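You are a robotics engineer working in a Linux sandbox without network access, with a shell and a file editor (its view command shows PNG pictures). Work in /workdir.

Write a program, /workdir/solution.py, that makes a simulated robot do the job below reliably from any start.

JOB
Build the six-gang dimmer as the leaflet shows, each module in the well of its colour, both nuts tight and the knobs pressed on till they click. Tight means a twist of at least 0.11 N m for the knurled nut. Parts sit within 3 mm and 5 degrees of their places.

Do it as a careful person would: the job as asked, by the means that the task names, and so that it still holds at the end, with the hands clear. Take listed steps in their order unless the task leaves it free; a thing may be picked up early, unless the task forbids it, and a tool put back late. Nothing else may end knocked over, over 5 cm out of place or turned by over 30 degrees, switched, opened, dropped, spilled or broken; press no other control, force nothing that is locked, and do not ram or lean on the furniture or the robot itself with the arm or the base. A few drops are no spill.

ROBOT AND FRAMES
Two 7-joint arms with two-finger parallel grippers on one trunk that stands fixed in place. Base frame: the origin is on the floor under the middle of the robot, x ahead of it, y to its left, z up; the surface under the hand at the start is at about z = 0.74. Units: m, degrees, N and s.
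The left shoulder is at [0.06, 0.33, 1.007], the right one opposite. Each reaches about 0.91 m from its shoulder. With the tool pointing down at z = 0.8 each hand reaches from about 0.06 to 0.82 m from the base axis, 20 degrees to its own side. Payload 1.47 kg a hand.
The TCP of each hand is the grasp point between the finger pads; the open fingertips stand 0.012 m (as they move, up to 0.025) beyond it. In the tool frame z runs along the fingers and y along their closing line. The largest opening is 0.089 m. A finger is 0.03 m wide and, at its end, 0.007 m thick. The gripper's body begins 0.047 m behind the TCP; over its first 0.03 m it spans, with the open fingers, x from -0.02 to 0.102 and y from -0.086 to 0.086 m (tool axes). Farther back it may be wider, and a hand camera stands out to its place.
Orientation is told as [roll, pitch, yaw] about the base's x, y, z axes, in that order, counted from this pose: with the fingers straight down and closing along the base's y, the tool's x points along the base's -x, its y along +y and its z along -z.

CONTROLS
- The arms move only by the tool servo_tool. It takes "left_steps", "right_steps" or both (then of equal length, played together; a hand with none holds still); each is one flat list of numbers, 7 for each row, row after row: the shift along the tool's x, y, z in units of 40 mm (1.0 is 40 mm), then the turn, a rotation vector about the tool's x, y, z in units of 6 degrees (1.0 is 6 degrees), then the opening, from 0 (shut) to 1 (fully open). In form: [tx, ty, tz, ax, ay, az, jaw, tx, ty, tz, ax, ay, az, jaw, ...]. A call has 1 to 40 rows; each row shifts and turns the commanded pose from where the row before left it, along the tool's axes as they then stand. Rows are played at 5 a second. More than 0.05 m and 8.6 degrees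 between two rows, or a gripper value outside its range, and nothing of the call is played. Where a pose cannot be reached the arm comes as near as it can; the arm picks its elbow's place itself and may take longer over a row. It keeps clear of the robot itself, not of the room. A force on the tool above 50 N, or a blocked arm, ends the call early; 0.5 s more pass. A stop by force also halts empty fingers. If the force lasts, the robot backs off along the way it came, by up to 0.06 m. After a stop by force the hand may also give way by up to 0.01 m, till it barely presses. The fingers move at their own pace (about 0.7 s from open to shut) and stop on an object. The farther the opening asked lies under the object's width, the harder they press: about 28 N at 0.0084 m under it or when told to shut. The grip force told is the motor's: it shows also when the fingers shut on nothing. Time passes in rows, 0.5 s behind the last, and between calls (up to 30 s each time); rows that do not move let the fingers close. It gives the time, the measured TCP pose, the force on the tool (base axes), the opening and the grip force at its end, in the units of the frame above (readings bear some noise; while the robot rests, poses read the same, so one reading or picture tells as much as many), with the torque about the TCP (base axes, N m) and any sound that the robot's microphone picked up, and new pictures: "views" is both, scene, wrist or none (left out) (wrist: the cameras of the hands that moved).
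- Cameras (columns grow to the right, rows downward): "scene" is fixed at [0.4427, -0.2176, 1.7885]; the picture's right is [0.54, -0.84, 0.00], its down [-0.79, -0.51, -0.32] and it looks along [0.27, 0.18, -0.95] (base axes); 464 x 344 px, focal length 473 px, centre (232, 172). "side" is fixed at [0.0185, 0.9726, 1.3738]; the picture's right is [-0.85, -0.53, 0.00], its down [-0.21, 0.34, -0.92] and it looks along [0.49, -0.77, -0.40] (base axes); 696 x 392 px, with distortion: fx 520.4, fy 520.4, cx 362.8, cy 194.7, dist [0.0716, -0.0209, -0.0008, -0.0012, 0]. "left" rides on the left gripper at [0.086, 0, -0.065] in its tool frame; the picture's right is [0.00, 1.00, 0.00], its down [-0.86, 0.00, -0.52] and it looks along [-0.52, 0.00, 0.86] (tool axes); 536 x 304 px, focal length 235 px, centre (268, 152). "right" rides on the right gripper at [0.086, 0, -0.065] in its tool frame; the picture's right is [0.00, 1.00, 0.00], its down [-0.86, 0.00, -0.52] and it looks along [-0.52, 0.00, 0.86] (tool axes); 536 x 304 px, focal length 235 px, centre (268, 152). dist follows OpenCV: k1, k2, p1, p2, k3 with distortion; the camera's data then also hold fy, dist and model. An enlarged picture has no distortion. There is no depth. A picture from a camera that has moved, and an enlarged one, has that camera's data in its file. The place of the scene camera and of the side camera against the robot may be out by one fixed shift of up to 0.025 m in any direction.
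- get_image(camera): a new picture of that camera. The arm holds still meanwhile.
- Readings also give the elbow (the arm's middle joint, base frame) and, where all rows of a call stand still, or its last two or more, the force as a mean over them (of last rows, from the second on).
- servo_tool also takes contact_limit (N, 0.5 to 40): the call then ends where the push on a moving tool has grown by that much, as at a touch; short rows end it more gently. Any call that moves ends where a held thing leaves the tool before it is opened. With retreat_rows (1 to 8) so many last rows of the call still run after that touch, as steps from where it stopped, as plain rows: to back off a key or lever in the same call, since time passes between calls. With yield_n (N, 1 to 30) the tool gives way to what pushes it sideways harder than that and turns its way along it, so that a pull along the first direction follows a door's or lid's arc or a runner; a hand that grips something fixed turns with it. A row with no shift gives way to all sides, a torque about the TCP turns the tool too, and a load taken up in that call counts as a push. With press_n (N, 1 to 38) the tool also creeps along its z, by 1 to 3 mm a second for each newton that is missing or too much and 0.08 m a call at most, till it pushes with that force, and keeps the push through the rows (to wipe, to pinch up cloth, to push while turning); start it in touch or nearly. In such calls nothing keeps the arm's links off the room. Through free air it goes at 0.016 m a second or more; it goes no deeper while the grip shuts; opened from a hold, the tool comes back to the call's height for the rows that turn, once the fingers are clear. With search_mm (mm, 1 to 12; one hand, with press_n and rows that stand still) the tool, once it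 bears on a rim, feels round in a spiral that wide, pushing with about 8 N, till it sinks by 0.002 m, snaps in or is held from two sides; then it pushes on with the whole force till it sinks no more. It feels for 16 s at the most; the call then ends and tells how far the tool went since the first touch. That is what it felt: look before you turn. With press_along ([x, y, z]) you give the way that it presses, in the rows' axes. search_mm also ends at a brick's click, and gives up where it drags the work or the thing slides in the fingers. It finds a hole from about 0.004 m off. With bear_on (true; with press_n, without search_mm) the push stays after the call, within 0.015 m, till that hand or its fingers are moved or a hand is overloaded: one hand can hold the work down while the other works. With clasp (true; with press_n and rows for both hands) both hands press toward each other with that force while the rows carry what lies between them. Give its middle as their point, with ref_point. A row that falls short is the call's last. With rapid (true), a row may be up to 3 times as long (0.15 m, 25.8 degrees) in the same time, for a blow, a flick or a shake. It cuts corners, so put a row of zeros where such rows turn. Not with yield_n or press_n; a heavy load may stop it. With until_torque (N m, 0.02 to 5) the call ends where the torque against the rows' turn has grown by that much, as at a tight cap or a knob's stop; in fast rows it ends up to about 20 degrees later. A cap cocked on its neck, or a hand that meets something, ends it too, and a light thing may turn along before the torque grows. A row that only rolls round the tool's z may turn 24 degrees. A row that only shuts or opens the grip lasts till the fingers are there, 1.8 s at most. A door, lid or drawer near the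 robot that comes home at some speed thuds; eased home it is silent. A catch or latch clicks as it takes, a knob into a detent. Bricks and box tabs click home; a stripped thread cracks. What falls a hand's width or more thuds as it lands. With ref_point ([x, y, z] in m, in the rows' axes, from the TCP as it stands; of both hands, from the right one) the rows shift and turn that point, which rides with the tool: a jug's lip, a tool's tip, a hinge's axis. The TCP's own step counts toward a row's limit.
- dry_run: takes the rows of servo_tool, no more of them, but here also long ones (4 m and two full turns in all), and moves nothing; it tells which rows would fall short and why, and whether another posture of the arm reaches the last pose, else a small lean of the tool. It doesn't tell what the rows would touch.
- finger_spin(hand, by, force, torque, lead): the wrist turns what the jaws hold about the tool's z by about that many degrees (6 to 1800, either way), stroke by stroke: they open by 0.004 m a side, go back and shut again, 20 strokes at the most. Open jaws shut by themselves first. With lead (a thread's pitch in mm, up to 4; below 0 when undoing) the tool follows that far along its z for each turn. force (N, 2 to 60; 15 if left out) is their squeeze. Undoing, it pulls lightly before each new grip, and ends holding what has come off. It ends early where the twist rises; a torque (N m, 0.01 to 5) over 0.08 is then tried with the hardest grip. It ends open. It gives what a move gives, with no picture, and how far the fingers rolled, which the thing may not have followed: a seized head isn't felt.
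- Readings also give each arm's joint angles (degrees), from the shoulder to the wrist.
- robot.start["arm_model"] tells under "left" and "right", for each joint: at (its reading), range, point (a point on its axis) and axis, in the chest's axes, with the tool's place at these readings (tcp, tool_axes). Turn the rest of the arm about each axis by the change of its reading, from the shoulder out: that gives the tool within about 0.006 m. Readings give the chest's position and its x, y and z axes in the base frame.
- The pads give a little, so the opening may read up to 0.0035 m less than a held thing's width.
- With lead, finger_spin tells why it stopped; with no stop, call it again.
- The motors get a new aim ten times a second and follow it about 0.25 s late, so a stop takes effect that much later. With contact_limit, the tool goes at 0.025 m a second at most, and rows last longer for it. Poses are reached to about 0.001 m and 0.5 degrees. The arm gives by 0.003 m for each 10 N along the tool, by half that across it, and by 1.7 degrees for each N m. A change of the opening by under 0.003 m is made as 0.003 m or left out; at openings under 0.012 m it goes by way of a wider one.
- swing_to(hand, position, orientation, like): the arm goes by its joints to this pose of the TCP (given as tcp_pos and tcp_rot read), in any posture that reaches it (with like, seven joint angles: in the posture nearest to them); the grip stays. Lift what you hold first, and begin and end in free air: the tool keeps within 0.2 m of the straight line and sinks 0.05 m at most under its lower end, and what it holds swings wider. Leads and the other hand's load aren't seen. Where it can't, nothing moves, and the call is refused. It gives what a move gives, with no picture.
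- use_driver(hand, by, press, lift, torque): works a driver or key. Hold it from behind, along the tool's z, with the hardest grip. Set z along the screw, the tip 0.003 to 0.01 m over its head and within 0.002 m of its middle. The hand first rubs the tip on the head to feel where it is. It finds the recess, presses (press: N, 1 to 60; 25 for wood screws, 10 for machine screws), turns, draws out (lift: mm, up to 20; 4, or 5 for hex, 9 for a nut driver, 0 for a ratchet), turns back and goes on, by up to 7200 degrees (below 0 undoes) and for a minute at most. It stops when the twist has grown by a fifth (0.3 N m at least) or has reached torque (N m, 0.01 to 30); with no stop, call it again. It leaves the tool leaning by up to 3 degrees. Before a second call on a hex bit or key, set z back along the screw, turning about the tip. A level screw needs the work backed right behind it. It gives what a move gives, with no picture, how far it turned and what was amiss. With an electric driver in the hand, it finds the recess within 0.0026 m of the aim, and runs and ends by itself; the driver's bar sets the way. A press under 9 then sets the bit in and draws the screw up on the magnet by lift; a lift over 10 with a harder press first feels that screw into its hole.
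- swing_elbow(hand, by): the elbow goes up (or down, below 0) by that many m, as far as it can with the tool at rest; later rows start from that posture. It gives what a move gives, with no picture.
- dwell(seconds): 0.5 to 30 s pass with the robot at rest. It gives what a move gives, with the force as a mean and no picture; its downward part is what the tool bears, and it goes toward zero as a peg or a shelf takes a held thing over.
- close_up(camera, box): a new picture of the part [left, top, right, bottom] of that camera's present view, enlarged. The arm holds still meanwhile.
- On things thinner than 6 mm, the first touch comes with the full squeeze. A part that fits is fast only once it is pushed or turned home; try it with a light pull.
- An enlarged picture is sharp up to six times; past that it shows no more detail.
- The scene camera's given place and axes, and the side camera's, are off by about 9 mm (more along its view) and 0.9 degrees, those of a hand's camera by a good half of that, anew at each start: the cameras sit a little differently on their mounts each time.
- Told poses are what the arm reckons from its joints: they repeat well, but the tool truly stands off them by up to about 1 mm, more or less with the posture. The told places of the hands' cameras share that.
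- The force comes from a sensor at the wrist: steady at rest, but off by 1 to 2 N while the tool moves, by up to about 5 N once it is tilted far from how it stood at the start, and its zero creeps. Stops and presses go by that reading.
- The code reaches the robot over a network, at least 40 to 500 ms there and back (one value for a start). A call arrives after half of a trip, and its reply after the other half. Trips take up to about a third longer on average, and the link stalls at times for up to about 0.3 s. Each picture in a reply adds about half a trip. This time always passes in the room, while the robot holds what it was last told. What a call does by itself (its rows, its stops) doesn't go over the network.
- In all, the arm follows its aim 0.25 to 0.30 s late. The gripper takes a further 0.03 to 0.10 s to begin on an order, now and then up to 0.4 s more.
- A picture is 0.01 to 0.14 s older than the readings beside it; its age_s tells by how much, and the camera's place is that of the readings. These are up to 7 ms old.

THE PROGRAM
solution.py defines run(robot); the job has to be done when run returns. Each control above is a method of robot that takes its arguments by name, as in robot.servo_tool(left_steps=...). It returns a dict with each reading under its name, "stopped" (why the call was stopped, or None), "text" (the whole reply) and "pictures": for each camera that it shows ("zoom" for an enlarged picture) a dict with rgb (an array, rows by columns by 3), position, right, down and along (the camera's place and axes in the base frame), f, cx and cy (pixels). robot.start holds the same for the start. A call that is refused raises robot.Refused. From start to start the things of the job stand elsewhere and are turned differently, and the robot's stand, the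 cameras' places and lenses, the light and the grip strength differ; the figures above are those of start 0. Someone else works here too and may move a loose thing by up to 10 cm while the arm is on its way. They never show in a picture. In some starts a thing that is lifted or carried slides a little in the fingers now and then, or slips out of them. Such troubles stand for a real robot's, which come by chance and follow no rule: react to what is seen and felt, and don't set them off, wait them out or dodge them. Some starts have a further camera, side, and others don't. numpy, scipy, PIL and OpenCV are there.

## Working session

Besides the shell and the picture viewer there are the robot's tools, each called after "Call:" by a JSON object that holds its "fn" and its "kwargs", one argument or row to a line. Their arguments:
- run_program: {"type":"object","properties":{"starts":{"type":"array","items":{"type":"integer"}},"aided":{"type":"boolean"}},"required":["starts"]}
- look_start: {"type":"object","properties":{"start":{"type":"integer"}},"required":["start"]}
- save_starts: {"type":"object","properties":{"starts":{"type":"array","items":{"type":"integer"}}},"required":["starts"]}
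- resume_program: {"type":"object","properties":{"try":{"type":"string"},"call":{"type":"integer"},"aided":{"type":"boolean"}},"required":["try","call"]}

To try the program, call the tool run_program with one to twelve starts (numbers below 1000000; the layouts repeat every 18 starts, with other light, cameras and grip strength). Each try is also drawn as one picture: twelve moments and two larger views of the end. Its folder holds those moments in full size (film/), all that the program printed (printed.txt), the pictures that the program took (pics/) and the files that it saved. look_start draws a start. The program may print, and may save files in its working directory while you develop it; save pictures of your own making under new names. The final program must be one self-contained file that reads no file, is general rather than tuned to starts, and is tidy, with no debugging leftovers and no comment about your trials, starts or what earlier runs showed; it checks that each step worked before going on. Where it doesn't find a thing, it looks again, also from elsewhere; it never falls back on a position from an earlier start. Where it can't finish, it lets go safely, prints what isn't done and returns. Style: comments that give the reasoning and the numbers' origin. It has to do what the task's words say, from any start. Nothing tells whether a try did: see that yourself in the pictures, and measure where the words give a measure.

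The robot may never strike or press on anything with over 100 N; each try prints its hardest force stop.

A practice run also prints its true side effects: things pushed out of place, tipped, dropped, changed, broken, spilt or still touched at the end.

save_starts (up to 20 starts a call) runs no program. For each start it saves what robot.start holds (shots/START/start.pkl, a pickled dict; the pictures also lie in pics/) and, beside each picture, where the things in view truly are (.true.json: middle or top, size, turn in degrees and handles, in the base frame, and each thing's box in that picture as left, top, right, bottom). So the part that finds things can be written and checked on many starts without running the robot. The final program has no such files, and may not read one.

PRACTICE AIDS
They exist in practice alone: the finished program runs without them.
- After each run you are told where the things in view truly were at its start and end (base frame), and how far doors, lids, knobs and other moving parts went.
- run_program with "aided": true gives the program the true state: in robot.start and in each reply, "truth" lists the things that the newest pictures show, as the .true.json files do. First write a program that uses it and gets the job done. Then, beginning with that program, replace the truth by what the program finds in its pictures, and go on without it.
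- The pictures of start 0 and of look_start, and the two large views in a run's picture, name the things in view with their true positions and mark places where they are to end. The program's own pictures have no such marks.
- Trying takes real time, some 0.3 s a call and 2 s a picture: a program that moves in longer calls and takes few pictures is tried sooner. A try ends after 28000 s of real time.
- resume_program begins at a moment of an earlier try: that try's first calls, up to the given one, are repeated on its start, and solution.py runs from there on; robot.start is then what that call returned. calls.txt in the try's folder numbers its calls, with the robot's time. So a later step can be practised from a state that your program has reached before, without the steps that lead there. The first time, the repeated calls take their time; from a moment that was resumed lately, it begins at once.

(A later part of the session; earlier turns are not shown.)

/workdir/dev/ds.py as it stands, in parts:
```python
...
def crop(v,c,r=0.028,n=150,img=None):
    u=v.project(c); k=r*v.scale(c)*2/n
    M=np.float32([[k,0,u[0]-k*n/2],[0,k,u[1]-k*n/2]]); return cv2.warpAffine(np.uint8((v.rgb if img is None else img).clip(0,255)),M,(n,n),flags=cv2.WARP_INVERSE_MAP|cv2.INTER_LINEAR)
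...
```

Call:
{"fn": "run_program", "kwargs": {
  "starts": [7202,7230,7249,27014,45015,126016,720017,72002,63006,81008,99000,144009]
}}

```text
start 7202: the program ran to its end; ended at 1059 s after 431 calls; force stops 0; side effects: none; picture: runs/044_start7202/film.png
truly, at the start (base frame, m): dimmer module middle [0.463, -0.088, 0.762], turned -123.0 degrees; dimmer module middle [0.684, -0.334, 0.762], turned -167.0 degrees; dimmer module middle [0.758, -0.25, 0.762], turned -60.0 degrees; dimmer module middle [0.618, 0.038, 0.762], turned 62.0 degrees; dimmer module middle [0.554, 0.007, 0.762], turned -20.0 degrees; dimmer module middle [0.912, -0.525, 0.762], turned -158.0 degrees; faceplate middle [0.692, 0.184, 0.775], turned -108.0 degrees; knurled nut middle [0.624, -0.196, 0.747], turned 76.0 degrees; knurled nut middle [0.805, -0.055, 0.747], turned 78.0 degrees; dimmer knob middle [0.733, -0.434, 0.748], turned -132.0 degrees; dimmer knob middle [0.532, -0.329, 0.748], turned -11.0 degrees; dimmer knob middle [0.513, -0.379, 0.748], turned -46.0 degrees; dimmer knob middle [0.76, -0.167, 0.748], turned 0.0 degrees; dimmer knob middle [0.796, -0.004, 0.748], turned -149.0 degrees; dimmer knob middle [0.529, 0.172, 0.748], turned 12.0 degrees; plate rest middle [0.692, 0.184, 0.758], turned -108.0 degrees
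truly, at the end (base frame, m): dimmer module middle [0.63, -0.044, 0.766], turned -90.0 degrees; dimmer module middle [0.69, -0.08, 0.766], turned -90.0 degrees; dimmer module middle [0.69, -0.044, 0.766], turned 90.0 degrees; dimmer module middle [0.63, -0.115, 0.766], turned 90.0 degrees; dimmer module middle [0.63, -0.079, 0.766], turned -90.0 degrees; dimmer module middle [0.69, -0.115, 0.766], turned -90.0 degrees; faceplate middle [0.66, -0.079, 0.773], turned -90.0 degrees; knurled nut middle [0.66, -0.141, 0.783], turned 172.0 degrees; dimmer knob middle [0.69, -0.115, 0.786], turned -27.0 degrees; dimmer knob middle [0.63, -0.044, 0.786], turned 79.0 degrees; dimmer knob middle [0.63, -0.115, 0.786], turned 43.0 degrees; dimmer knob middle [0.69, -0.08, 0.786], turned 69.0 degrees; dimmer knob middle [0.69, -0.044, 0.786], turned -52.0 degrees; dimmer knob middle [0.63, -0.079, 0.786], turned 56.0 degrees
The dimmer is built.

start 7230: the program ran to its end; ended at 1141 s after 424 calls; force stops 0; side effects: none; picture: runs/044_start7230/film.png
truly, at the start (base frame, m): dimmer module middle [0.513, -0.053, 0.762], turned 95.0 degrees; dimmer module middle [0.581, -0.339, 0.762], turned 16.0 degrees; dimmer module middle [0.63, -0.168, 0.762], turned 159.0 degrees; dimmer module middle [0.823, -0.183, 0.762], turned 178.0 degrees; dimmer module middle [0.633, -0.451, 0.762], turned 88.0 degrees; dimmer module middle [0.804, -0.086, 0.762], turned -134.0 degrees; faceplate middle [0.546, 0.191, 0.775], turned -78.0 degrees; knurled nut middle [0.76, -0.457, 0.747], turned -147.0 degrees; knurled nut middle [0.544, -0.097, 0.747], turned -147.0 degrees; dimmer knob middle [0.543, 0.044, 0.748], turned 104.0 degrees; dimmer knob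 middle [0.735, -0.193, 0.748], turned -87.0 degrees; dimmer knob middle [0.528, -0.381, 0.748], turned -6.0 degrees; dimmer knob middle [0.668, 0.134, 0.748], turned -104.0 degrees; dimmer knob middle [0.798, 0.206, 0.748], turned -58.0 degrees; dimmer knob middle [0.756, 0.154, 0.748], turned -139.0 degrees; plate rest middle [0.546, 0.191, 0.758], turned -78.0 degrees
truly, at the end (base frame, m): dimmer module middle [0.63, 0.006, 0.766], turned 90.0 degrees; dimmer module middle [0.63, -0.03, 0.766], turned 90.0 degrees; dimmer module middle [0.63, -0.065, 0.766], turned -90.0 degrees; dimmer module middle [0.69, 0.006, 0.766], turned -90.0 degrees; dimmer module middle [0.69, -0.029, 0.766], turned -90.0 degrees; dimmer module middle [0.69, -0.065, 0.766], turned -90.0 degrees; faceplate middle [0.661, -0.029, 0.773], turned -90.0 degrees; knurled nut middle [0.66, 0.031, 0.783], turned -58.0 degrees; knurled nut middle [0.66, -0.091, 0.783], turned -103.0 degrees; dimmer knob middle [0.63, -0.03, 0.786], turned 178.0 degrees; dimmer knob middle [0.69, -0.065, 0.786], turned -14.0 degrees; dimmer knob middle [0.63, 0.006, 0.786], turned 84.0 degrees; dimmer knob middle [0.69, 0.006, 0.786], turned -178.0 degrees; dimmer knob middle [0.69, -0.029, 0.786], turned -133.0 degrees; dimmer knob middle [0.63, -0.065, 0.786], turned 147.0 degrees; plate rest middle [0.546, 0.191, 0.758], turned -78.0 degrees
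792 s: the fingers did not find the knob
1022 s: no part that is needed can be taken
The dimmer is built.

start 7249: the program ran to its end; ended at 1211 s after 495 calls; force stops 0; side effects: none; picture: runs/044_start7249/film.png
truly, at the start (base frame, m): dimmer module middle [0.68, -0.184, 0.762], turned 147.0 degrees; dimmer module middle [0.573, -0.082, 0.762], turned -152.0 degrees; dimmer module middle [0.819, -0.196, 0.762], turned -123.0 degrees; dimmer module middle [0.61, -0.305, 0.762], turned -116.0 degrees; dimmer module middle [0.738, 0.087, 0.762], turned -25.0 degrees; dimmer module middle [0.435, 0.065, 0.762], turned 165.0 degrees; faceplate middle [0.502, 0.341, 0.775], turned -115.0 degrees; knurled nut middle [0.69, 0.0, 0.747], turned -40.0 degrees; knurled nut middle [0.638, -0.006, 0.747], turned 82.0 degrees; dimmer knob middle [0.719, 0.2, 0.748], turned -59.0 degrees; dimmer knob middle [0.469, -0.105, 0.748], turned -14.0 degrees; dimmer knob middle [0.727, -0.054, 0.748], turned 22.0 degrees; dimmer knob middle [0.516, 0.174, 0.748], turned -14.0 degrees; dimmer knob middle [0.703, 0.357, 0.748], turned -53.0 degrees; dimmer knob middle [0.789, 0.438, 0.748], turned -8.0 degrees; plate rest middle [0.502, 0.341, 0.758], turned -115.0 degrees
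truly, at the end (base frame, m): dimmer module middle [0.58, 0.155, 0.766], turned -90.0 degrees; dimmer module middle [0.58, 0.12, 0.766], turned -90.0 degrees; dimmer module middle [0.64, 0.155, 0.766], turned 90.0 degrees; dimmer module middle [0.58, 0.084, 0.766], turned -90.0 degrees; dimmer module middle [0.64, 0.12, 0.766], turned -90.0 degrees; dimmer module middle [0.64, 0.084, 0.766], turned 90.0 degrees; faceplate middle [0.61, 0.119, 0.773], turned -90.0 degrees; knurled nut middle [0.61, 0.181, 0.783], turned -100.0 degrees; knurled nut middle [0.61, 0.059, 0.783], turned 98.0 degrees; dimmer knob middle [0.64, 0.12, 0.786], turned -153.0 degrees; dimmer knob middle [0.58, 0.084, 0.786], turned -59.0 degrees; dimmer knob middle [0.64, 0.155, 0.786], turned -39.0 degrees; dimmer knob middle [0.58, 0.12, 0.786], turned -84.0 degrees; dimmer knob middle [0.64, 0.084, 0.786], turned -144.0 degrees; dimmer knob middle [0.58, 0.155, 0.786], turned -98.0 degrees; plate rest middle [0.502, 0.341, 0.758], turned -115.0 degrees
280 s: the part slipped out of the fingers
377 s: the part slipped out of the fingers
The dimmer is built.

start 27014: the program ran to its end; ended at 1392 s after 552 calls; force stops 0; side effects: none; picture: runs/044_start27014/film.png
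truly, at the start (base frame, m): dimmer module middle [0.454, -0.212, 0.762], turned 48.0 degrees; dimmer module middle [0.599, -0.106, 0.762], turned -94.0 degrees; dimmer module middle [0.533, -0.009, 0.762], turned -130.0 degrees; dimmer module middle [0.43, 0.135, 0.762], turned 23.0 degrees; dimmer module middle [0.815, -0.332, 0.762], turned -102.0 degrees; dimmer module middle [0.66, -0.069, 0.762], turned 54.0 degrees; faceplate middle [0.569, 0.336, 0.775], turned -97.0 degrees; knurled nut middle [0.626, 0.247, 0.747], turned -96.0 degrees; knurled nut middle [0.661, 0.305, 0.747], turned -20.0 degrees; dimmer knob middle [0.687, -0.271, 0.748], turned 153.0 degrees; dimmer knob middle [0.597, -0.208, 0.748], turned -42.0 degrees; dimmer knob middle [0.733, -0.095, 0.748], turned 117.0 degrees; dimmer knob middle [0.597, -0.033, 0.748], turned -126.0 degrees; dimmer knob middle [0.717, 0.085, 0.748], turned 158.0 degrees; dimmer knob middle [0.846, 0.422, 0.748], turned -64.0 degrees; plate rest middle [0.569, 0.336, 0.758], turned -97.0 degrees
truly, at the end (base frame, m): dimmer module middle [0.64, 0.085, 0.766], turned 90.0 degrees; dimmer module middle [0.58, 0.12, 0.766], turned -90.0 degrees; dimmer module middle [0.58, 0.084, 0.766], turned -90.0 degrees; dimmer module middle [0.64, 0.155, 0.766], turned -90.0 degrees; dimmer module middle [0.64, 0.12, 0.766], turned 90.0 degrees; dimmer module middle [0.58, 0.156, 0.766], turned 90.0 degrees; faceplate middle [0.61, 0.12, 0.773], turned -90.0 degrees; knurled nut middle [0.61, 0.059, 0.783], turned -126.0 degrees; dimmer knob middle [0.64, 0.085, 0.786], turned -91.0 degrees; dimmer knob middle [0.58, 0.12, 0.786], turned 31.0 degrees; dimmer knob middle [0.58, 0.156, 0.786], turned -169.0 degrees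; dimmer knob middle [0.58, 0.084, 0.786], turned 167.0 degrees; dimmer knob middle [0.64, 0.12, 0.786], turned 68.0 degrees; dimmer knob middle [0.64, 0.155, 0.786], turned -154.0 degrees; plate rest middle [0.569, 0.336, 0.758], turned -97.0 degrees
126 s: no module stands at [ 0.53 -0.01]
337 s: the part slipped out of the fingers
1176 s: the part slipped out of the fingers
The dimmer is built.

start 45015: the program ran to its end; ended at 1003 s after 389 calls; force stops 0; side effects: none; picture: runs/044_start45015/film.png
truly, at the start (base frame, m): dimmer module middle [0.697, -0.203, 0.762], turned -73.0 degrees; dimmer module middle [0.559, -0.353, 0.762], turned 97.0 degrees; dimmer module middle [0.772, 0.08, 0.762], turned -29.0 degrees; dimmer module middle [0.606, -0.104, 0.762], turned 155.0 degrees; dimmer module middle [0.498, -0.127, 0.762], turned -80.0 degrees; dimmer module middle [0.567, -0.176, 0.762], turned 113.0 degrees; faceplate middle [0.547, 0.302, 0.775], turned -115.0 degrees; knurled nut middle [0.773, 0.162, 0.747], turned 88.0 degrees; knurled nut middle [0.758, -0.214, 0.747], turned 99.0 degrees; dimmer knob middle [0.729, -0.146, 0.748], turned -26.0 degrees; dimmer knob middle [0.749, -0.09, 0.748], turned 7.0 degrees; dimmer knob middle [0.651, -0.26, 0.748], turned -127.0 degrees; dimmer knob middle [0.483, 0.051, 0.748], turned 51.0 degrees; dimmer knob middle [0.779, 0.242, 0.748], turned 58.0 degrees; dimmer knob middle [0.848, 0.404, 0.748], turned 110.0 degrees; plate rest middle [0.547, 0.302, 0.758], turned -115.0 degrees
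truly, at the end (base frame, m): dimmer module middle [0.58, 0.056, 0.766], turned 90.0 degrees; dimmer module middle [0.64, 0.02, 0.766], turned -90.0 degrees; dimmer module middle [0.64, 0.056, 0.766], turned -90.0 degrees; dimmer module middle [0.58, -0.016, 0.766], turned 90.0 degrees; dimmer module middle [0.58, 0.021, 0.766], turned -90.0 degrees; dimmer module middle [0.64, -0.016, 0.766], turned 90.0 degrees; faceplate middle [0.61, 0.02, 0.773], turned -90.0 degrees; knurled nut middle [0.61, 0.081, 0.783], turned -5.0 degrees; knurled nut middle [0.61, -0.041, 0.783], turned 154.0 degrees; dimmer knob middle [0.58, 0.021, 0.786], turned 48.0 degrees; dimmer knob middle [0.64, 0.056, 0.786], turned 83.0 degrees; dimmer knob middle [0.58, 0.056, 0.786], turned -36.0 degrees; dimmer knob middle [0.58, -0.016, 0.786], turned -10.0 degrees; dimmer knob middle [0.64, -0.016, 0.786], turned -33.0 degrees; dimmer knob middle [0.64, 0.02, 0.786], turned 19.0 degrees; plate rest middle [0.547, 0.302, 0.758], turned -115.0 degrees
The dimmer is built.

start 126016: the program ran to its end; ended at 1130 s after 453 calls; force stops 0; side effects: none; picture: runs/044_start126016/film.png
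truly, at the start (base frame, m): dimmer module middle [0.732, -0.16, 0.762], turned -107.0 degrees; dimmer module middle [0.527, -0.574, 0.762], turned -110.0 degrees; dimmer module middle [0.771, -0.316, 0.762], turned -108.0 degrees; dimmer module middle [0.824, -0.259, 0.762], turned -5.0 degrees; dimmer module middle [0.625, -0.398, 0.762], turned -159.0 degrees; dimmer module middle [0.67, -0.283, 0.762], turned 171.0 degrees; faceplate middle [0.668, 0.171, 0.775], turned -115.0 degrees; knurled nut middle [0.62, -0.214, 0.747], turned 97.0 degrees; knurled nut middle [0.631, -0.452, 0.747], turned 109.0 degrees; dimmer knob middle [0.765, -0.059, 0.748], turned 130.0 degrees; dimmer knob middle [0.483, -0.296, 0.748], turned -89.0 degrees; dimmer knob middle [0.723, -0.538, 0.748], turned -59.0 degrees; dimmer knob middle [0.538, -0.197, 0.748], turned -162.0 degrees; dimmer knob middle [0.742, 0.023, 0.748], turned -73.0 degrees; dimmer knob middle [0.462, 0.012, 0.748], turned 91.0 degrees; plate rest middle [0.668, 0.171, 0.758], turned -115.0 degrees
truly, at the end (base frame, m): dimmer module middle [0.64, -0.115, 0.766], turned -90.0 degrees; dimmer module middle [0.64, -0.08, 0.766], turned 90.0 degrees; dimmer module middle [0.58, -0.115, 0.766], turned -90.0 degrees; dimmer module middle [0.64, -0.044, 0.766], turned 90.0 degrees; dimmer module middle [0.58, -0.08, 0.766], turned -90.0 degrees; dimmer module middle [0.58, -0.044, 0.766], turned -90.0 degrees; faceplate middle [0.61, -0.08, 0.773], turned -90.0 degrees; knurled nut middle [0.61, -0.141, 0.783], turned 124.0 degrees; knurled nut middle [0.61, -0.019, 0.783], turned -168.0 degrees; dimmer knob middle [0.64, -0.115, 0.786], turned -155.0 degrees; dimmer knob middle [0.58, -0.044, 0.786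], turned 1.0 degrees; dimmer knob middle [0.58, -0.08, 0.786], turned 46.0 degrees; dimmer knob middle [0.64, -0.08, 0.786], turned -133.0 degrees; dimmer knob middle [0.58, -0.115, 0.786], turned -13.0 degrees; dimmer knob middle [0.64, -0.044, 0.786], turned 136.0 degrees; plate rest middle [0.668, 0.171, 0.758], turned -115.0 degrees
335 s: the part slipped out of the fingers
404 s: the part slipped out of the fingers
The dimmer is built.

start 720017: the program ran to its end; ended at 1093 s after 403 calls; force stops 0; side effects: none; picture: runs/044_start720017/film.png
truly, at the start (base frame, m): dimmer module middle [0.463, -0.185, 0.762], turned 79.0 degrees; dimmer module middle [0.647, -0.282, 0.762], turned 146.0 degrees; dimmer module middle [0.842, -0.079, 0.762], turned 116.0 degrees; dimmer module middle [0.583, -0.359, 0.762], turned 112.0 degrees; dimmer module middle [0.446, 0.149, 0.762], turned -29.0 degrees; dimmer module middle [0.444, 0.024, 0.762], turned -29.0 degrees; faceplate middle [0.596, 0.353, 0.775], turned -119.0 degrees; knurled nut middle [0.452, 0.234, 0.747], turned 119.0 degrees; knurled nut middle [0.739, 0.129, 0.747], turned -172.0 degrees; dimmer knob middle [0.637, -0.218, 0.748], turned 2.0 degrees; dimmer knob middle [0.693, -0.03, 0.748], turned -117.0 degrees; dimmer knob middle [0.53, -0.144, 0.748], turned 8.0 degrees; dimmer knob middle [0.818, 0.039, 0.748], turned 159.0 degrees; dimmer knob middle [0.756, 0.226, 0.748], turned -133.0 degrees; dimmer knob middle [0.712, 0.415, 0.748], turned -160.0 degrees; plate rest middle [0.596, 0.353, 0.758], turned -119.0 degrees
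truly, at the end (base frame, m): dimmer module middle [0.58, 0.156, 0.766], turned 90.0 degrees; dimmer module middle [0.64, 0.12, 0.766], turned -90.0 degrees; dimmer module middle [0.64, 0.155, 0.766], turned 90.0 degrees; dimmer module middle [0.58, 0.084, 0.766], turned -90.0 degrees; dimmer module middle [0.58, 0.12, 0.766], turned -90.0 degrees; dimmer module middle [0.64, 0.085, 0.766], turned -90.0 degrees; faceplate middle [0.61, 0.12, 0.773], turned 90.0 degrees; knurled nut middle [0.61, 0.059, 0.783], turned 26.0 degrees; knurled nut middle [0.61, 0.181, 0.783], turned 97.0 degrees; dimmer knob middle [0.58, 0.12, 0.786], turned 78.0 degrees; dimmer knob middle [0.58, 0.156, 0.786], turned -57.0 degrees; dimmer knob middle [0.58, 0.084, 0.786], turned -37.0 degrees; dimmer knob middle [0.64, 0.155, 0.786], turned 85.0 degrees; dimmer knob middle [0.64, 0.12, 0.786], turned 152.0 degrees; dimmer knob middle [0.64, 0.085, 0.786], turned 111.0 degrees; plate rest middle [0.596, 0.353, 0.758], turned -119.0 degrees
The dimmer is built.

start 72002: the program ran to its end; ended at 1081 s after 411 calls; force stops 0; side effects: none; picture: runs/044_start72002/film.png
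truly, at the start (base frame, m): dimmer module middle [0.463, -0.088, 0.762], turned -123.0 degrees; dimmer module middle [0.684, -0.334, 0.762], turned -167.0 degrees; dimmer module middle [0.758, -0.25, 0.762], turned -60.0 degrees; dimmer module middle [0.618, 0.038, 0.762], turned 62.0 degrees; dimmer module middle [0.554, 0.007, 0.762], turned -20.0 degrees; dimmer module middle [0.912, -0.525, 0.762], turned -158.0 degrees; faceplate middle [0.692, 0.184, 0.775], turned -108.0 degrees; knurled nut middle [0.624, -0.196, 0.747], turned 76.0 degrees; knurled nut middle [0.805, -0.055, 0.747], turned 78.0 degrees; dimmer knob middle [0.733, -0.434, 0.748], turned -132.0 degrees; dimmer knob middle [0.532, -0.329, 0.748], turned -11.0 degrees; dimmer knob middle [0.513, -0.379, 0.748], turned -46.0 degrees; dimmer knob middle [0.76, -0.167, 0.748], turned 0.0 degrees; dimmer knob middle [0.796, -0.004, 0.748], turned -149.0 degrees; dimmer knob middle [0.529, 0.172, 0.748], turned 12.0 degrees
truly, at the end (base frame, m): dimmer module middle [0.63, -0.044, 0.766], turned -90.0 degrees; dimmer module middle [0.69, -0.08, 0.766], turned -90.0 degrees; dimmer module middle [0.69, -0.044, 0.766], turned 90.0 degrees; dimmer module middle [0.63, -0.116, 0.766], turned 90.0 degrees; dimmer module middle [0.63, -0.08, 0.766], turned -90.0 degrees; dimmer module middle [0.69, -0.115, 0.766], turned -90.0 degrees; faceplate middle [0.661, -0.081, 0.773], turned -90.0 degrees; knurled nut middle [0.66, -0.019, 0.783], turned 71.0 degrees; knurled nut middle [0.66, -0.141, 0.783], turned 124.0 degrees; dimmer knob middle [0.63, -0.116, 0.786], turned -25.0 degrees; dimmer knob middle [0.63, -0.044, 0.786], turned 81.0 degrees; dimmer knob middle [0.69, -0.08, 0.786], turned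 44.0 degrees; dimmer knob middle [0.69, -0.044, 0.786], turned 118.0 degrees; dimmer knob middle [0.69, -0.115, 0.786], turned -90.0 degrees; dimmer knob middle [0.63, -0.08, 0.786], turned 57.0 degrees
The dimmer is built.

start 63006: the program ran to its end; ended at 1115 s after 400 calls; force stops 0; side effects: none; picture: runs/044_start63006/film.png
truly, at the start (base frame, m): dimmer module middle [0.91, -0.296, 0.762], turned 158.0 degrees; dimmer module middle [0.778, 0.046, 0.762], turned 163.0 degrees; dimmer module middle [0.535, -0.427, 0.762], turned -5.0 degrees; dimmer module middle [0.426, -0.026, 0.762], turned 11.0 degrees; dimmer module middle [0.562, -0.125, 0.762], turned -22.0 degrees; dimmer module middle [0.644, -0.31, 0.762], turned 33.0 degrees; faceplate middle [0.582, 0.284, 0.775], turned -126.0 degrees; knurled nut middle [0.855, -0.338, 0.747], turned -20.0 degrees; knurled nut middle [0.669, -0.426, 0.747], turned -145.0 degrees; dimmer knob middle [0.625, -0.136, 0.748], turned 21.0 degrees; dimmer knob middle [0.623, -0.211, 0.748], turned -120.0 degrees; dimmer knob middle [0.729, -0.431, 0.748], turned 175.0 degrees; dimmer knob middle [0.751, 0.186, 0.748], turned -13.0 degrees; dimmer knob middle [0.711, 0.367, 0.748], turned 42.0 degrees; dimmer knob middle [0.632, 0.17, 0.748], turned -12.0 degrees; plate rest middle [0.582, 0.284, 0.758], turned -126.0 degrees
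truly, at the end (base frame, m): dimmer module middle [0.64, -0.015, 0.766], turned -90.0 degrees; dimmer module middle [0.64, 0.02, 0.766], turned 90.0 degrees; dimmer module middle [0.64, 0.056, 0.766], turned 90.0 degrees; dimmer module middle [0.58, -0.015, 0.766], turned -90.0 degrees; dimmer module middle [0.58, 0.02, 0.766], turned -90.0 degrees; dimmer module middle [0.58, 0.056, 0.766], turned 90.0 degrees; faceplate middle [0.61, 0.02, 0.773], turned -90.0 degrees; knurled nut middle [0.61, -0.041, 0.783], turned 53.0 degrees; knurled nut middle [0.61, 0.081, 0.783], turned -57.0 degrees; dimmer knob middle [0.58, 0.02, 0.786], turned 96.0 degrees; dimmer knob middle [0.58, 0.056, 0.786], turned -45.0 degrees; dimmer knob middle [0.58, -0.015, 0.786], turned -80.0 degrees; dimmer knob middle [0.64, 0.056, 0.786], turned -88.0 degrees; dimmer knob middle [0.64, 0.02, 0.786], turned -47.0 degrees; dimmer knob middle [0.64, -0.015, 0.786], turned -86.0 degrees; plate rest middle [0.582, 0.284, 0.758], turned -126.0 degrees
The dimmer is built.

start 81008: the program ran to its end; ended at 2275 s after 859 calls; force stops 0; side effects: none; picture: runs/044_start81008/film.png
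truly, at the start (base frame, m): dimmer module middle [0.621, -0.147, 0.762], turned 5.0 degrees; dimmer module middle [0.721, 0.06, 0.762], turned 55.0 degrees; dimmer module middle [0.902, -0.221, 0.762], turned 74.0 degrees; dimmer module middle [0.767, 0.153, 0.762], turned 127.0 degrees; dimmer module middle [0.517, 0.109, 0.762], turned 117.0 degrees; dimmer module middle [0.692, -0.01, 0.762], turned 155.0 degrees; faceplate middle [0.685, 0.379, 0.775], turned -76.0 degrees; knurled nut middle [0.716, 0.122, 0.747], turned -153.0 degrees; knurled nut middle [0.805, -0.045, 0.747], turned -72.0 degrees; dimmer knob middle [0.654, -0.35, 0.748], turned 40.0 degrees; dimmer knob middle [0.573, -0.02, 0.748], turned -161.0 degrees; dimmer knob middle [0.712, -0.275, 0.748], turned -33.0 degrees; dimmer knob middle [0.684, 0.233, 0.748], turned -141.0 degrees; dimmer knob middle [0.864, 0.348, 0.748], turned -105.0 degrees; dimmer knob middle [0.761, 0.215, 0.748], turned -33.0 degrees
truly, at the end (base frame, m): dimmer module middle [0.64, 0.084, 0.766], turned -90.0 degrees; dimmer module middle [0.64, 0.12, 0.766], turned 90.0 degrees; dimmer module middle [0.64, 0.156, 0.766], turned 90.0 degrees; dimmer module middle [0.58, 0.084, 0.766], turned 90.0 degrees; dimmer module middle [0.58, 0.12, 0.766], turned 90.0 degrees; dimmer module middle [0.58, 0.155, 0.766], turned 90.0 degrees; faceplate middle [0.61, 0.12, 0.773], turned -90.0 degrees; knurled nut middle [0.61, 0.059, 0.783], turned 98.0 degrees; knurled nut middle [0.61, 0.181, 0.783], turned -136.0 degrees; dimmer knob middle [0.58, 0.12, 0.786], turned 130.0 degrees; dimmer knob middle [0.58, 0.084, 0.786], turned 45.0 degrees; dimmer knob middle [0.58, 0.155, 0.786], turned 57.0 degrees; dimmer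 knob middle [0.64, 0.12, 0.786], turned -156.0 degrees; dimmer knob middle [0.64, 0.156, 0.786], turned 170.0 degrees; dimmer knob middle [0.64, 0.084, 0.786], turned 135.0 degrees; plate rest middle [0.685, 0.379, 0.758], turned -76.0 degrees
144 s: no module stands at [ 0.69 -0.01]
195 s: the part slipped out of the fingers
490 s: the fingers did not find the module
1362 s: the knob does not click
1823 s: the knob does not click
2152 s: no knob stands at [0.86 0.35]
The dimmer is built.

start 99000: the program ran to its end; ended at 977 s after 369 calls; force stops 0; side effects: none; picture: runs/044_start99000/film.png
truly, at the start (base frame, m): dimmer module middle [0.696, -0.157, 0.762], turned -91.0 degrees; dimmer module middle [0.746, -0.217, 0.762], turned 164.0 degrees; dimmer module middle [0.762, -0.135, 0.762], turned -15.0 degrees; dimmer module middle [0.652, -0.234, 0.762], turned 109.0 degrees; dimmer module middle [0.711, -0.409, 0.762], turned -151.0 degrees; dimmer module middle [0.499, 0.111, 0.762], turned 8.0 degrees; faceplate middle [0.71, 0.166, 0.775], turned -115.0 degrees; knurled nut middle [0.582, -0.107, 0.747], turned -75.0 degrees; knurled nut middle [0.457, 0.05, 0.747], turned 106.0 degrees; dimmer knob middle [0.591, -0.269, 0.748], turned -36.0 degrees; dimmer knob middle [0.793, 0.038, 0.748], turned -28.0 degrees; dimmer knob middle [0.5, -0.156, 0.748], turned 20.0 degrees; dimmer knob middle [0.721, 0.291, 0.748], turned -48.0 degrees; dimmer knob middle [0.815, 0.353, 0.748], turned 112.0 degrees; dimmer knob middle [0.551, 0.213, 0.748], turned 53.0 degrees
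truly, at the end (base frame, m): dimmer module middle [0.58, 0.055, 0.766], turned -90.0 degrees; dimmer module middle [0.64, 0.021, 0.766], turned -90.0 degrees; dimmer module middle [0.64, 0.056, 0.766], turned 90.0 degrees; dimmer module middle [0.58, -0.015, 0.766], turned -90.0 degrees; dimmer module middle [0.58, 0.02, 0.766], turned -90.0 degrees; dimmer module middle [0.64, -0.015, 0.766], turned -90.0 degrees; faceplate middle [0.61, 0.02, 0.773], turned -90.0 degrees; knurled nut middle [0.61, 0.081, 0.783], turned -62.0 degrees; knurled nut middle [0.61, -0.041, 0.783], turned 135.0 degrees; dimmer knob middle [0.58, 0.055, 0.786], turned 54.0 degrees; dimmer knob middle [0.64, 0.056, 0.786], turned -101.0 degrees; dimmer knob middle [0.58, 0.02, 0.786], turned 96.0 degrees; dimmer knob middle [0.64, -0.015, 0.786], turned -137.0 degrees; dimmer knob middle [0.64, 0.021, 0.786], turned 21.0 degrees; dimmer knob middle [0.58, -0.015, 0.786], turned -23.0 degrees
The dimmer is built.

start 144009: the program ran to its end; ended at 1301 s after 569 calls; force stops 0; side effects: none; picture: runs/044_start144009/film.png
truly, at the start (base frame, m): dimmer module middle [0.48, -0.245, 0.762], turned -128.0 degrees; dimmer module middle [0.798, -0.212, 0.762], turned 77.0 degrees; dimmer module middle [0.527, -0.171, 0.762], turned -31.0 degrees; dimmer module middle [0.484, -0.081, 0.762], turned 165.0 degrees; dimmer module middle [0.669, -0.398, 0.762], turned -24.0 degrees; dimmer module middle [0.741, -0.12, 0.762], turned -176.0 degrees; faceplate middle [0.576, 0.319, 0.775], turned -112.0 degrees; knurled nut middle [0.7, -0.06, 0.747], turned 6.0 degrees; knurled nut middle [0.566, 0.206, 0.747], turned 17.0 degrees; dimmer knob middle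 [0.81, -0.008, 0.748], turned -163.0 degrees; dimmer knob middle [0.617, -0.389, 0.748], turned 71.0 degrees; dimmer knob middle [0.643, -0.118, 0.748], turned 111.0 degrees; dimmer knob middle [0.687, 0.286, 0.748], turned 45.0 degrees; dimmer knob middle [0.758, 0.441, 0.748], turned -75.0 degrees; dimmer knob middle [0.782, 0.392, 0.748], turned 44.0 degrees
truly, at the end (base frame, m): dimmer module middle [0.58, 0.056, 0.766], turned -90.0 degrees; dimmer module middle [0.64, 0.02, 0.766], turned 90.0 degrees; dimmer module middle [0.58, -0.016, 0.766], turned -90.0 degrees; dimmer module middle [0.64, 0.055, 0.766], turned 90.0 degrees; dimmer module middle [0.58, 0.02, 0.766], turned 90.0 degrees; dimmer module middle [0.64, -0.016, 0.766], turned -90.0 degrees; faceplate middle [0.61, 0.02, 0.773], turned -90.0 degrees; knurled nut middle [0.61, 0.081, 0.783], turned 53.0 degrees; knurled nut middle [0.61, -0.041, 0.783], turned -122.0 degrees; dimmer knob middle [0.64, 0.055, 0.786], turned 132.0 degrees; dimmer knob middle [0.58, 0.056, 0.786], turned 162.0 degrees; dimmer knob middle [0.58, 0.02, 0.786], turned 157.0 degrees; dimmer knob middle [0.58, -0.016, 0.786], turned -46.0 degrees; dimmer knob middle [0.64, 0.02, 0.786], turned 180.0 degrees; dimmer knob middle [0.64, -0.016, 0.786], turned -47.0 degrees; plate rest middle [0.576, 0.319, 0.758], turned -112.0 degrees
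75 s: the views of the box disagree
146 s: the views of the box disagree
356 s: the part slipped out of the fingers
The dimmer is built.
```

```bash
cd /workdir && ls runs/044_start7202/film | tail -5; cat dev/at.py; python - <<'EOF'
from PIL import Image
ims=[Image.open(f'/workdir/runs/044_start{s}/film.png').crop((0,600,1280,1000)) for s in (7202,27014,81008)]
m=Image.new('RGB',(1280,1200))
for i,im in enumerate(ims): m.paste(im,(0,400*i))
m.save('/tmp/e.png')
EOF
```

```text
07_388s.png
08_606s.png
09_852s.png
10_947s.png
11_1059s.png
"""at.py RUN:t:before:after ... : pictures round a moment of a plain run"""
import sys,glob,re,cv2,numpy as np,json
rows=[]
for spec in sys.argv[1:]:
    run,t,nb,na=spec.split(':'); d='/workdir/runs/'+run
    T=[float(l.split()[1]) for l in open(d+'/calls.txt') if l.split()[-1] in('get_image','close_up')]
    fs=[f for f in sorted(glob.glob(d+'/pics/*.png'),key=lambda f:int(re.findall(r'/(\d+)_[a-z]+\.png',f)[0])) if '/000_' not in f]
    assert len(fs)==len(T),(len(fs),len(T))
    k=int(np.searchsorted(T,float(t)))
    for i in range(max(0,k-int(nb)),min(len(T),k+int(na))):
        im=cv2.resize(cv2.imread(fs[i]),(400,227)); cv2.putText(im,'%s %.0f'%(run[9:],T[i]),(5,16),0,0.55,(0,255,255) if i<k else (0,128,255),2); rows.append(im)
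while len(rows)%4: rows.append(rows[0]*0)
cv2.imwrite('/tmp/m.png',np.vstack([np.hstack(rows[i:i+4]) for i in range(0,len(rows),4)]))
```

View /tmp/e.png

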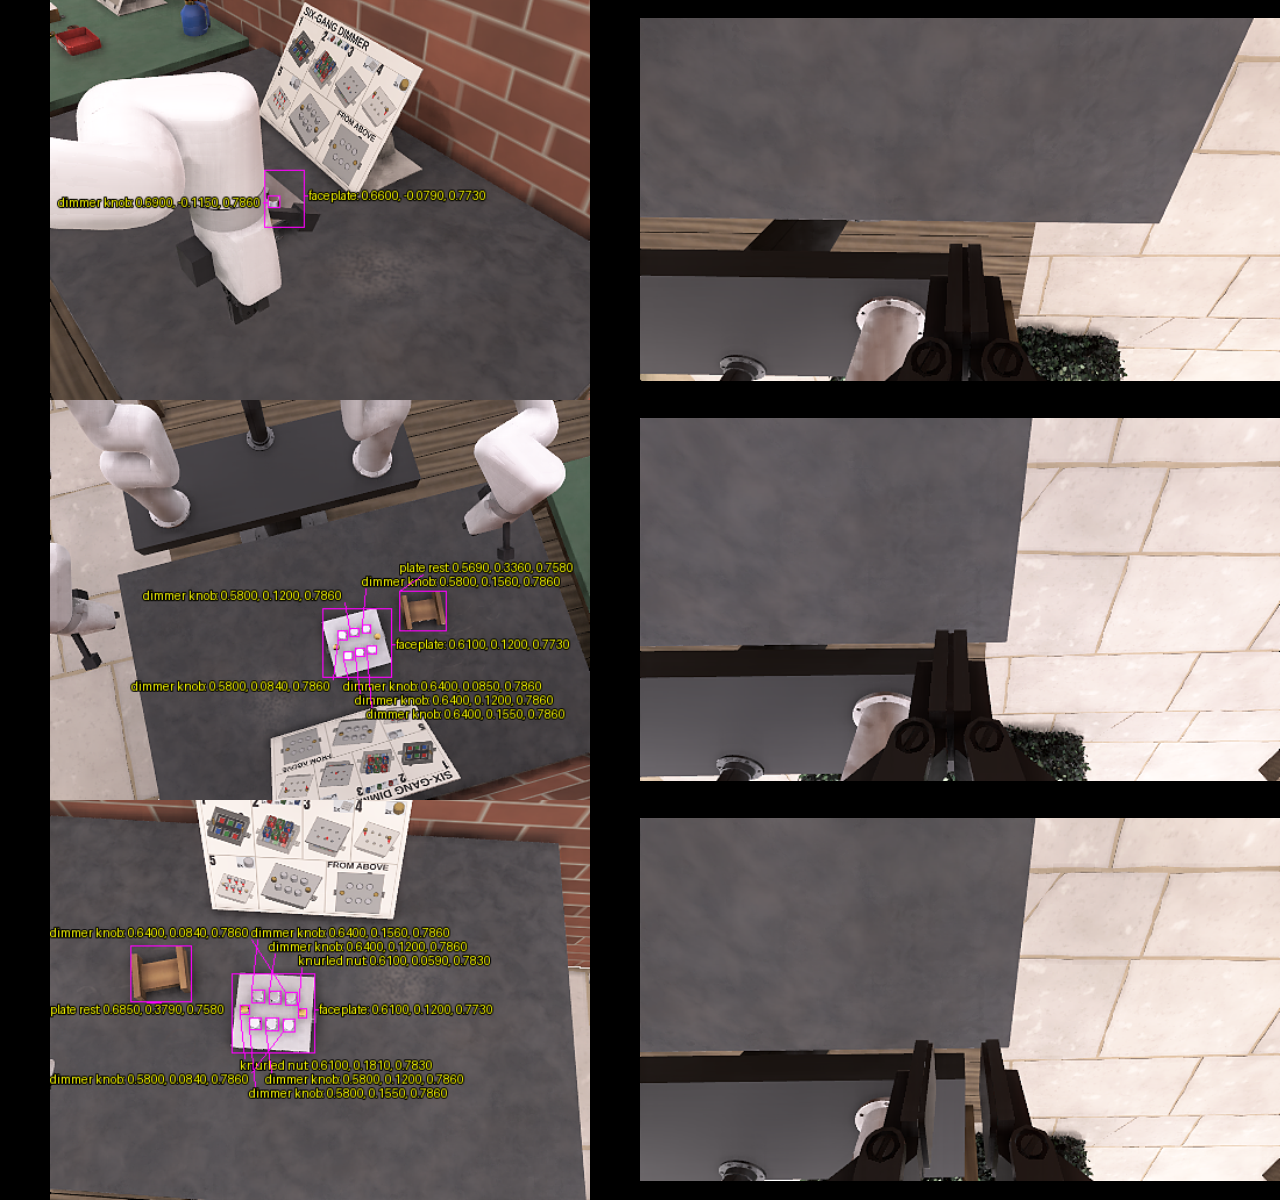

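```bash
cd /workdir/dev && python at.py 044_start7202:1059:4:0 044_start81008:1362:3:5 044_start81008:1823:3:5 && awk '$2>1330 && $2<1420' ../runs/044_start81008/calls.txt | tr '\n' ';'; echo; awk '$2>1790 && $2<1880' ../runs/044_start81008/calls.txt | tr '\n' ';'
```

```text
453 1330.2 s servo_tool;454 1332.1 s servo_tool;455 1334.0 s servo_tool;456 1335.6 s servo_tool;457 1336.0 s close_up;458 1345.7 s servo_tool;459 1346.2 s close_up;460 1348.0 s servo_tool;461 1350.0 s servo_tool;462 1351.8 s servo_tool;463 1353.7 s servo_tool;464 1357.0 s servo_tool;465 1359.6 s servo_tool;466 1362.2 s servo_tool;467 1364.6 s servo_tool;468 1366.8 s servo_tool;469 1368.7 s servo_tool;470 1372.1 s servo_tool;471 1372.5 s close_up;472 1373.3 s close_up;473 1374.1 s close_up;474 1374.8 s close_up;475 1375.5 s close_up;476 1376.3 s close_up;477 1380.6 s servo_tool;478 1381.1 s close_up;479 1381.8 s close_up;480 1382.6 s close_up;481 1383.3 s close_up;482 1384.1 s close_up;483 1384.9 s close_up;484 1391.4 s servo_tool;485 1391.8 s close_up;486 1392.6 s close_up;487 1393.3 s close_up;488 1394.1 s close_up;489 1394.8 s close_up;490 1395.6 s close_up;491 1400.5 s servo_tool;492 1401.0 s get_image;493 1403.6 s servo_tool;494 1404.1 s get_image;495 1406.7 s servo_tool;496 1407.2 s get_image;497 1410.5 s servo_tool;498 1410.9 s get_image;499 1413.7 s servo_tool;500 1414.1 s get_image;501 1416.8 s servo_tool;502 1417.2 s get_image;503 1419.5 s servo_tool;
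650 1792.7 s servo_tool;651 1794.5 s servo_tool;652 1796.6 s servo_tool;653 1798.2 s servo_tool;654 1798.7 s close_up;655 1806.2 s servo_tool;656 1806.7 s close_up;657 1808.6 s servo_tool;658 1810.6 s servo_tool;659 1812.4 s servo_tool;660 1814.7 s servo_tool;661 1817.7 s servo_tool;662 1820.3 s servo_tool;663 1823.0 s servo_tool;664 1825.8 s servo_tool;665 1828.4 s servo_tool;666 1830.2 s servo_tool;667 1833.6 s servo_tool;668 1834.1 s close_up;669 1834.8 s close_up;670 1835.5 s close_up;671 1839.8 s servo_tool;672 1840.3 s close_up;673 1841.1 s close_up;674 1841.8 s close_up;675 1848.3 s servo_tool;676 1848.8 s close_up;677 1849.5 s close_up;678 1850.3 s close_up;679 1855.2 s servo_tool;680 1855.6 s get_image;681 1858.3 s servo_tool;682 1858.8 s get_image;683 1861.5 s servo_tool;684 1862.0 s get_image;685 1864.8 s servo_tool;686 1867.6 s swing_to;687 1870.8 s servo_tool;688 1871.3 s get_image;689 1873.9 s servo_tool;690 1874.4 s get_image;691 1877.1 s servo_tool;692 1877.5 s get_image;693 1879.8 s servo_tool;
```

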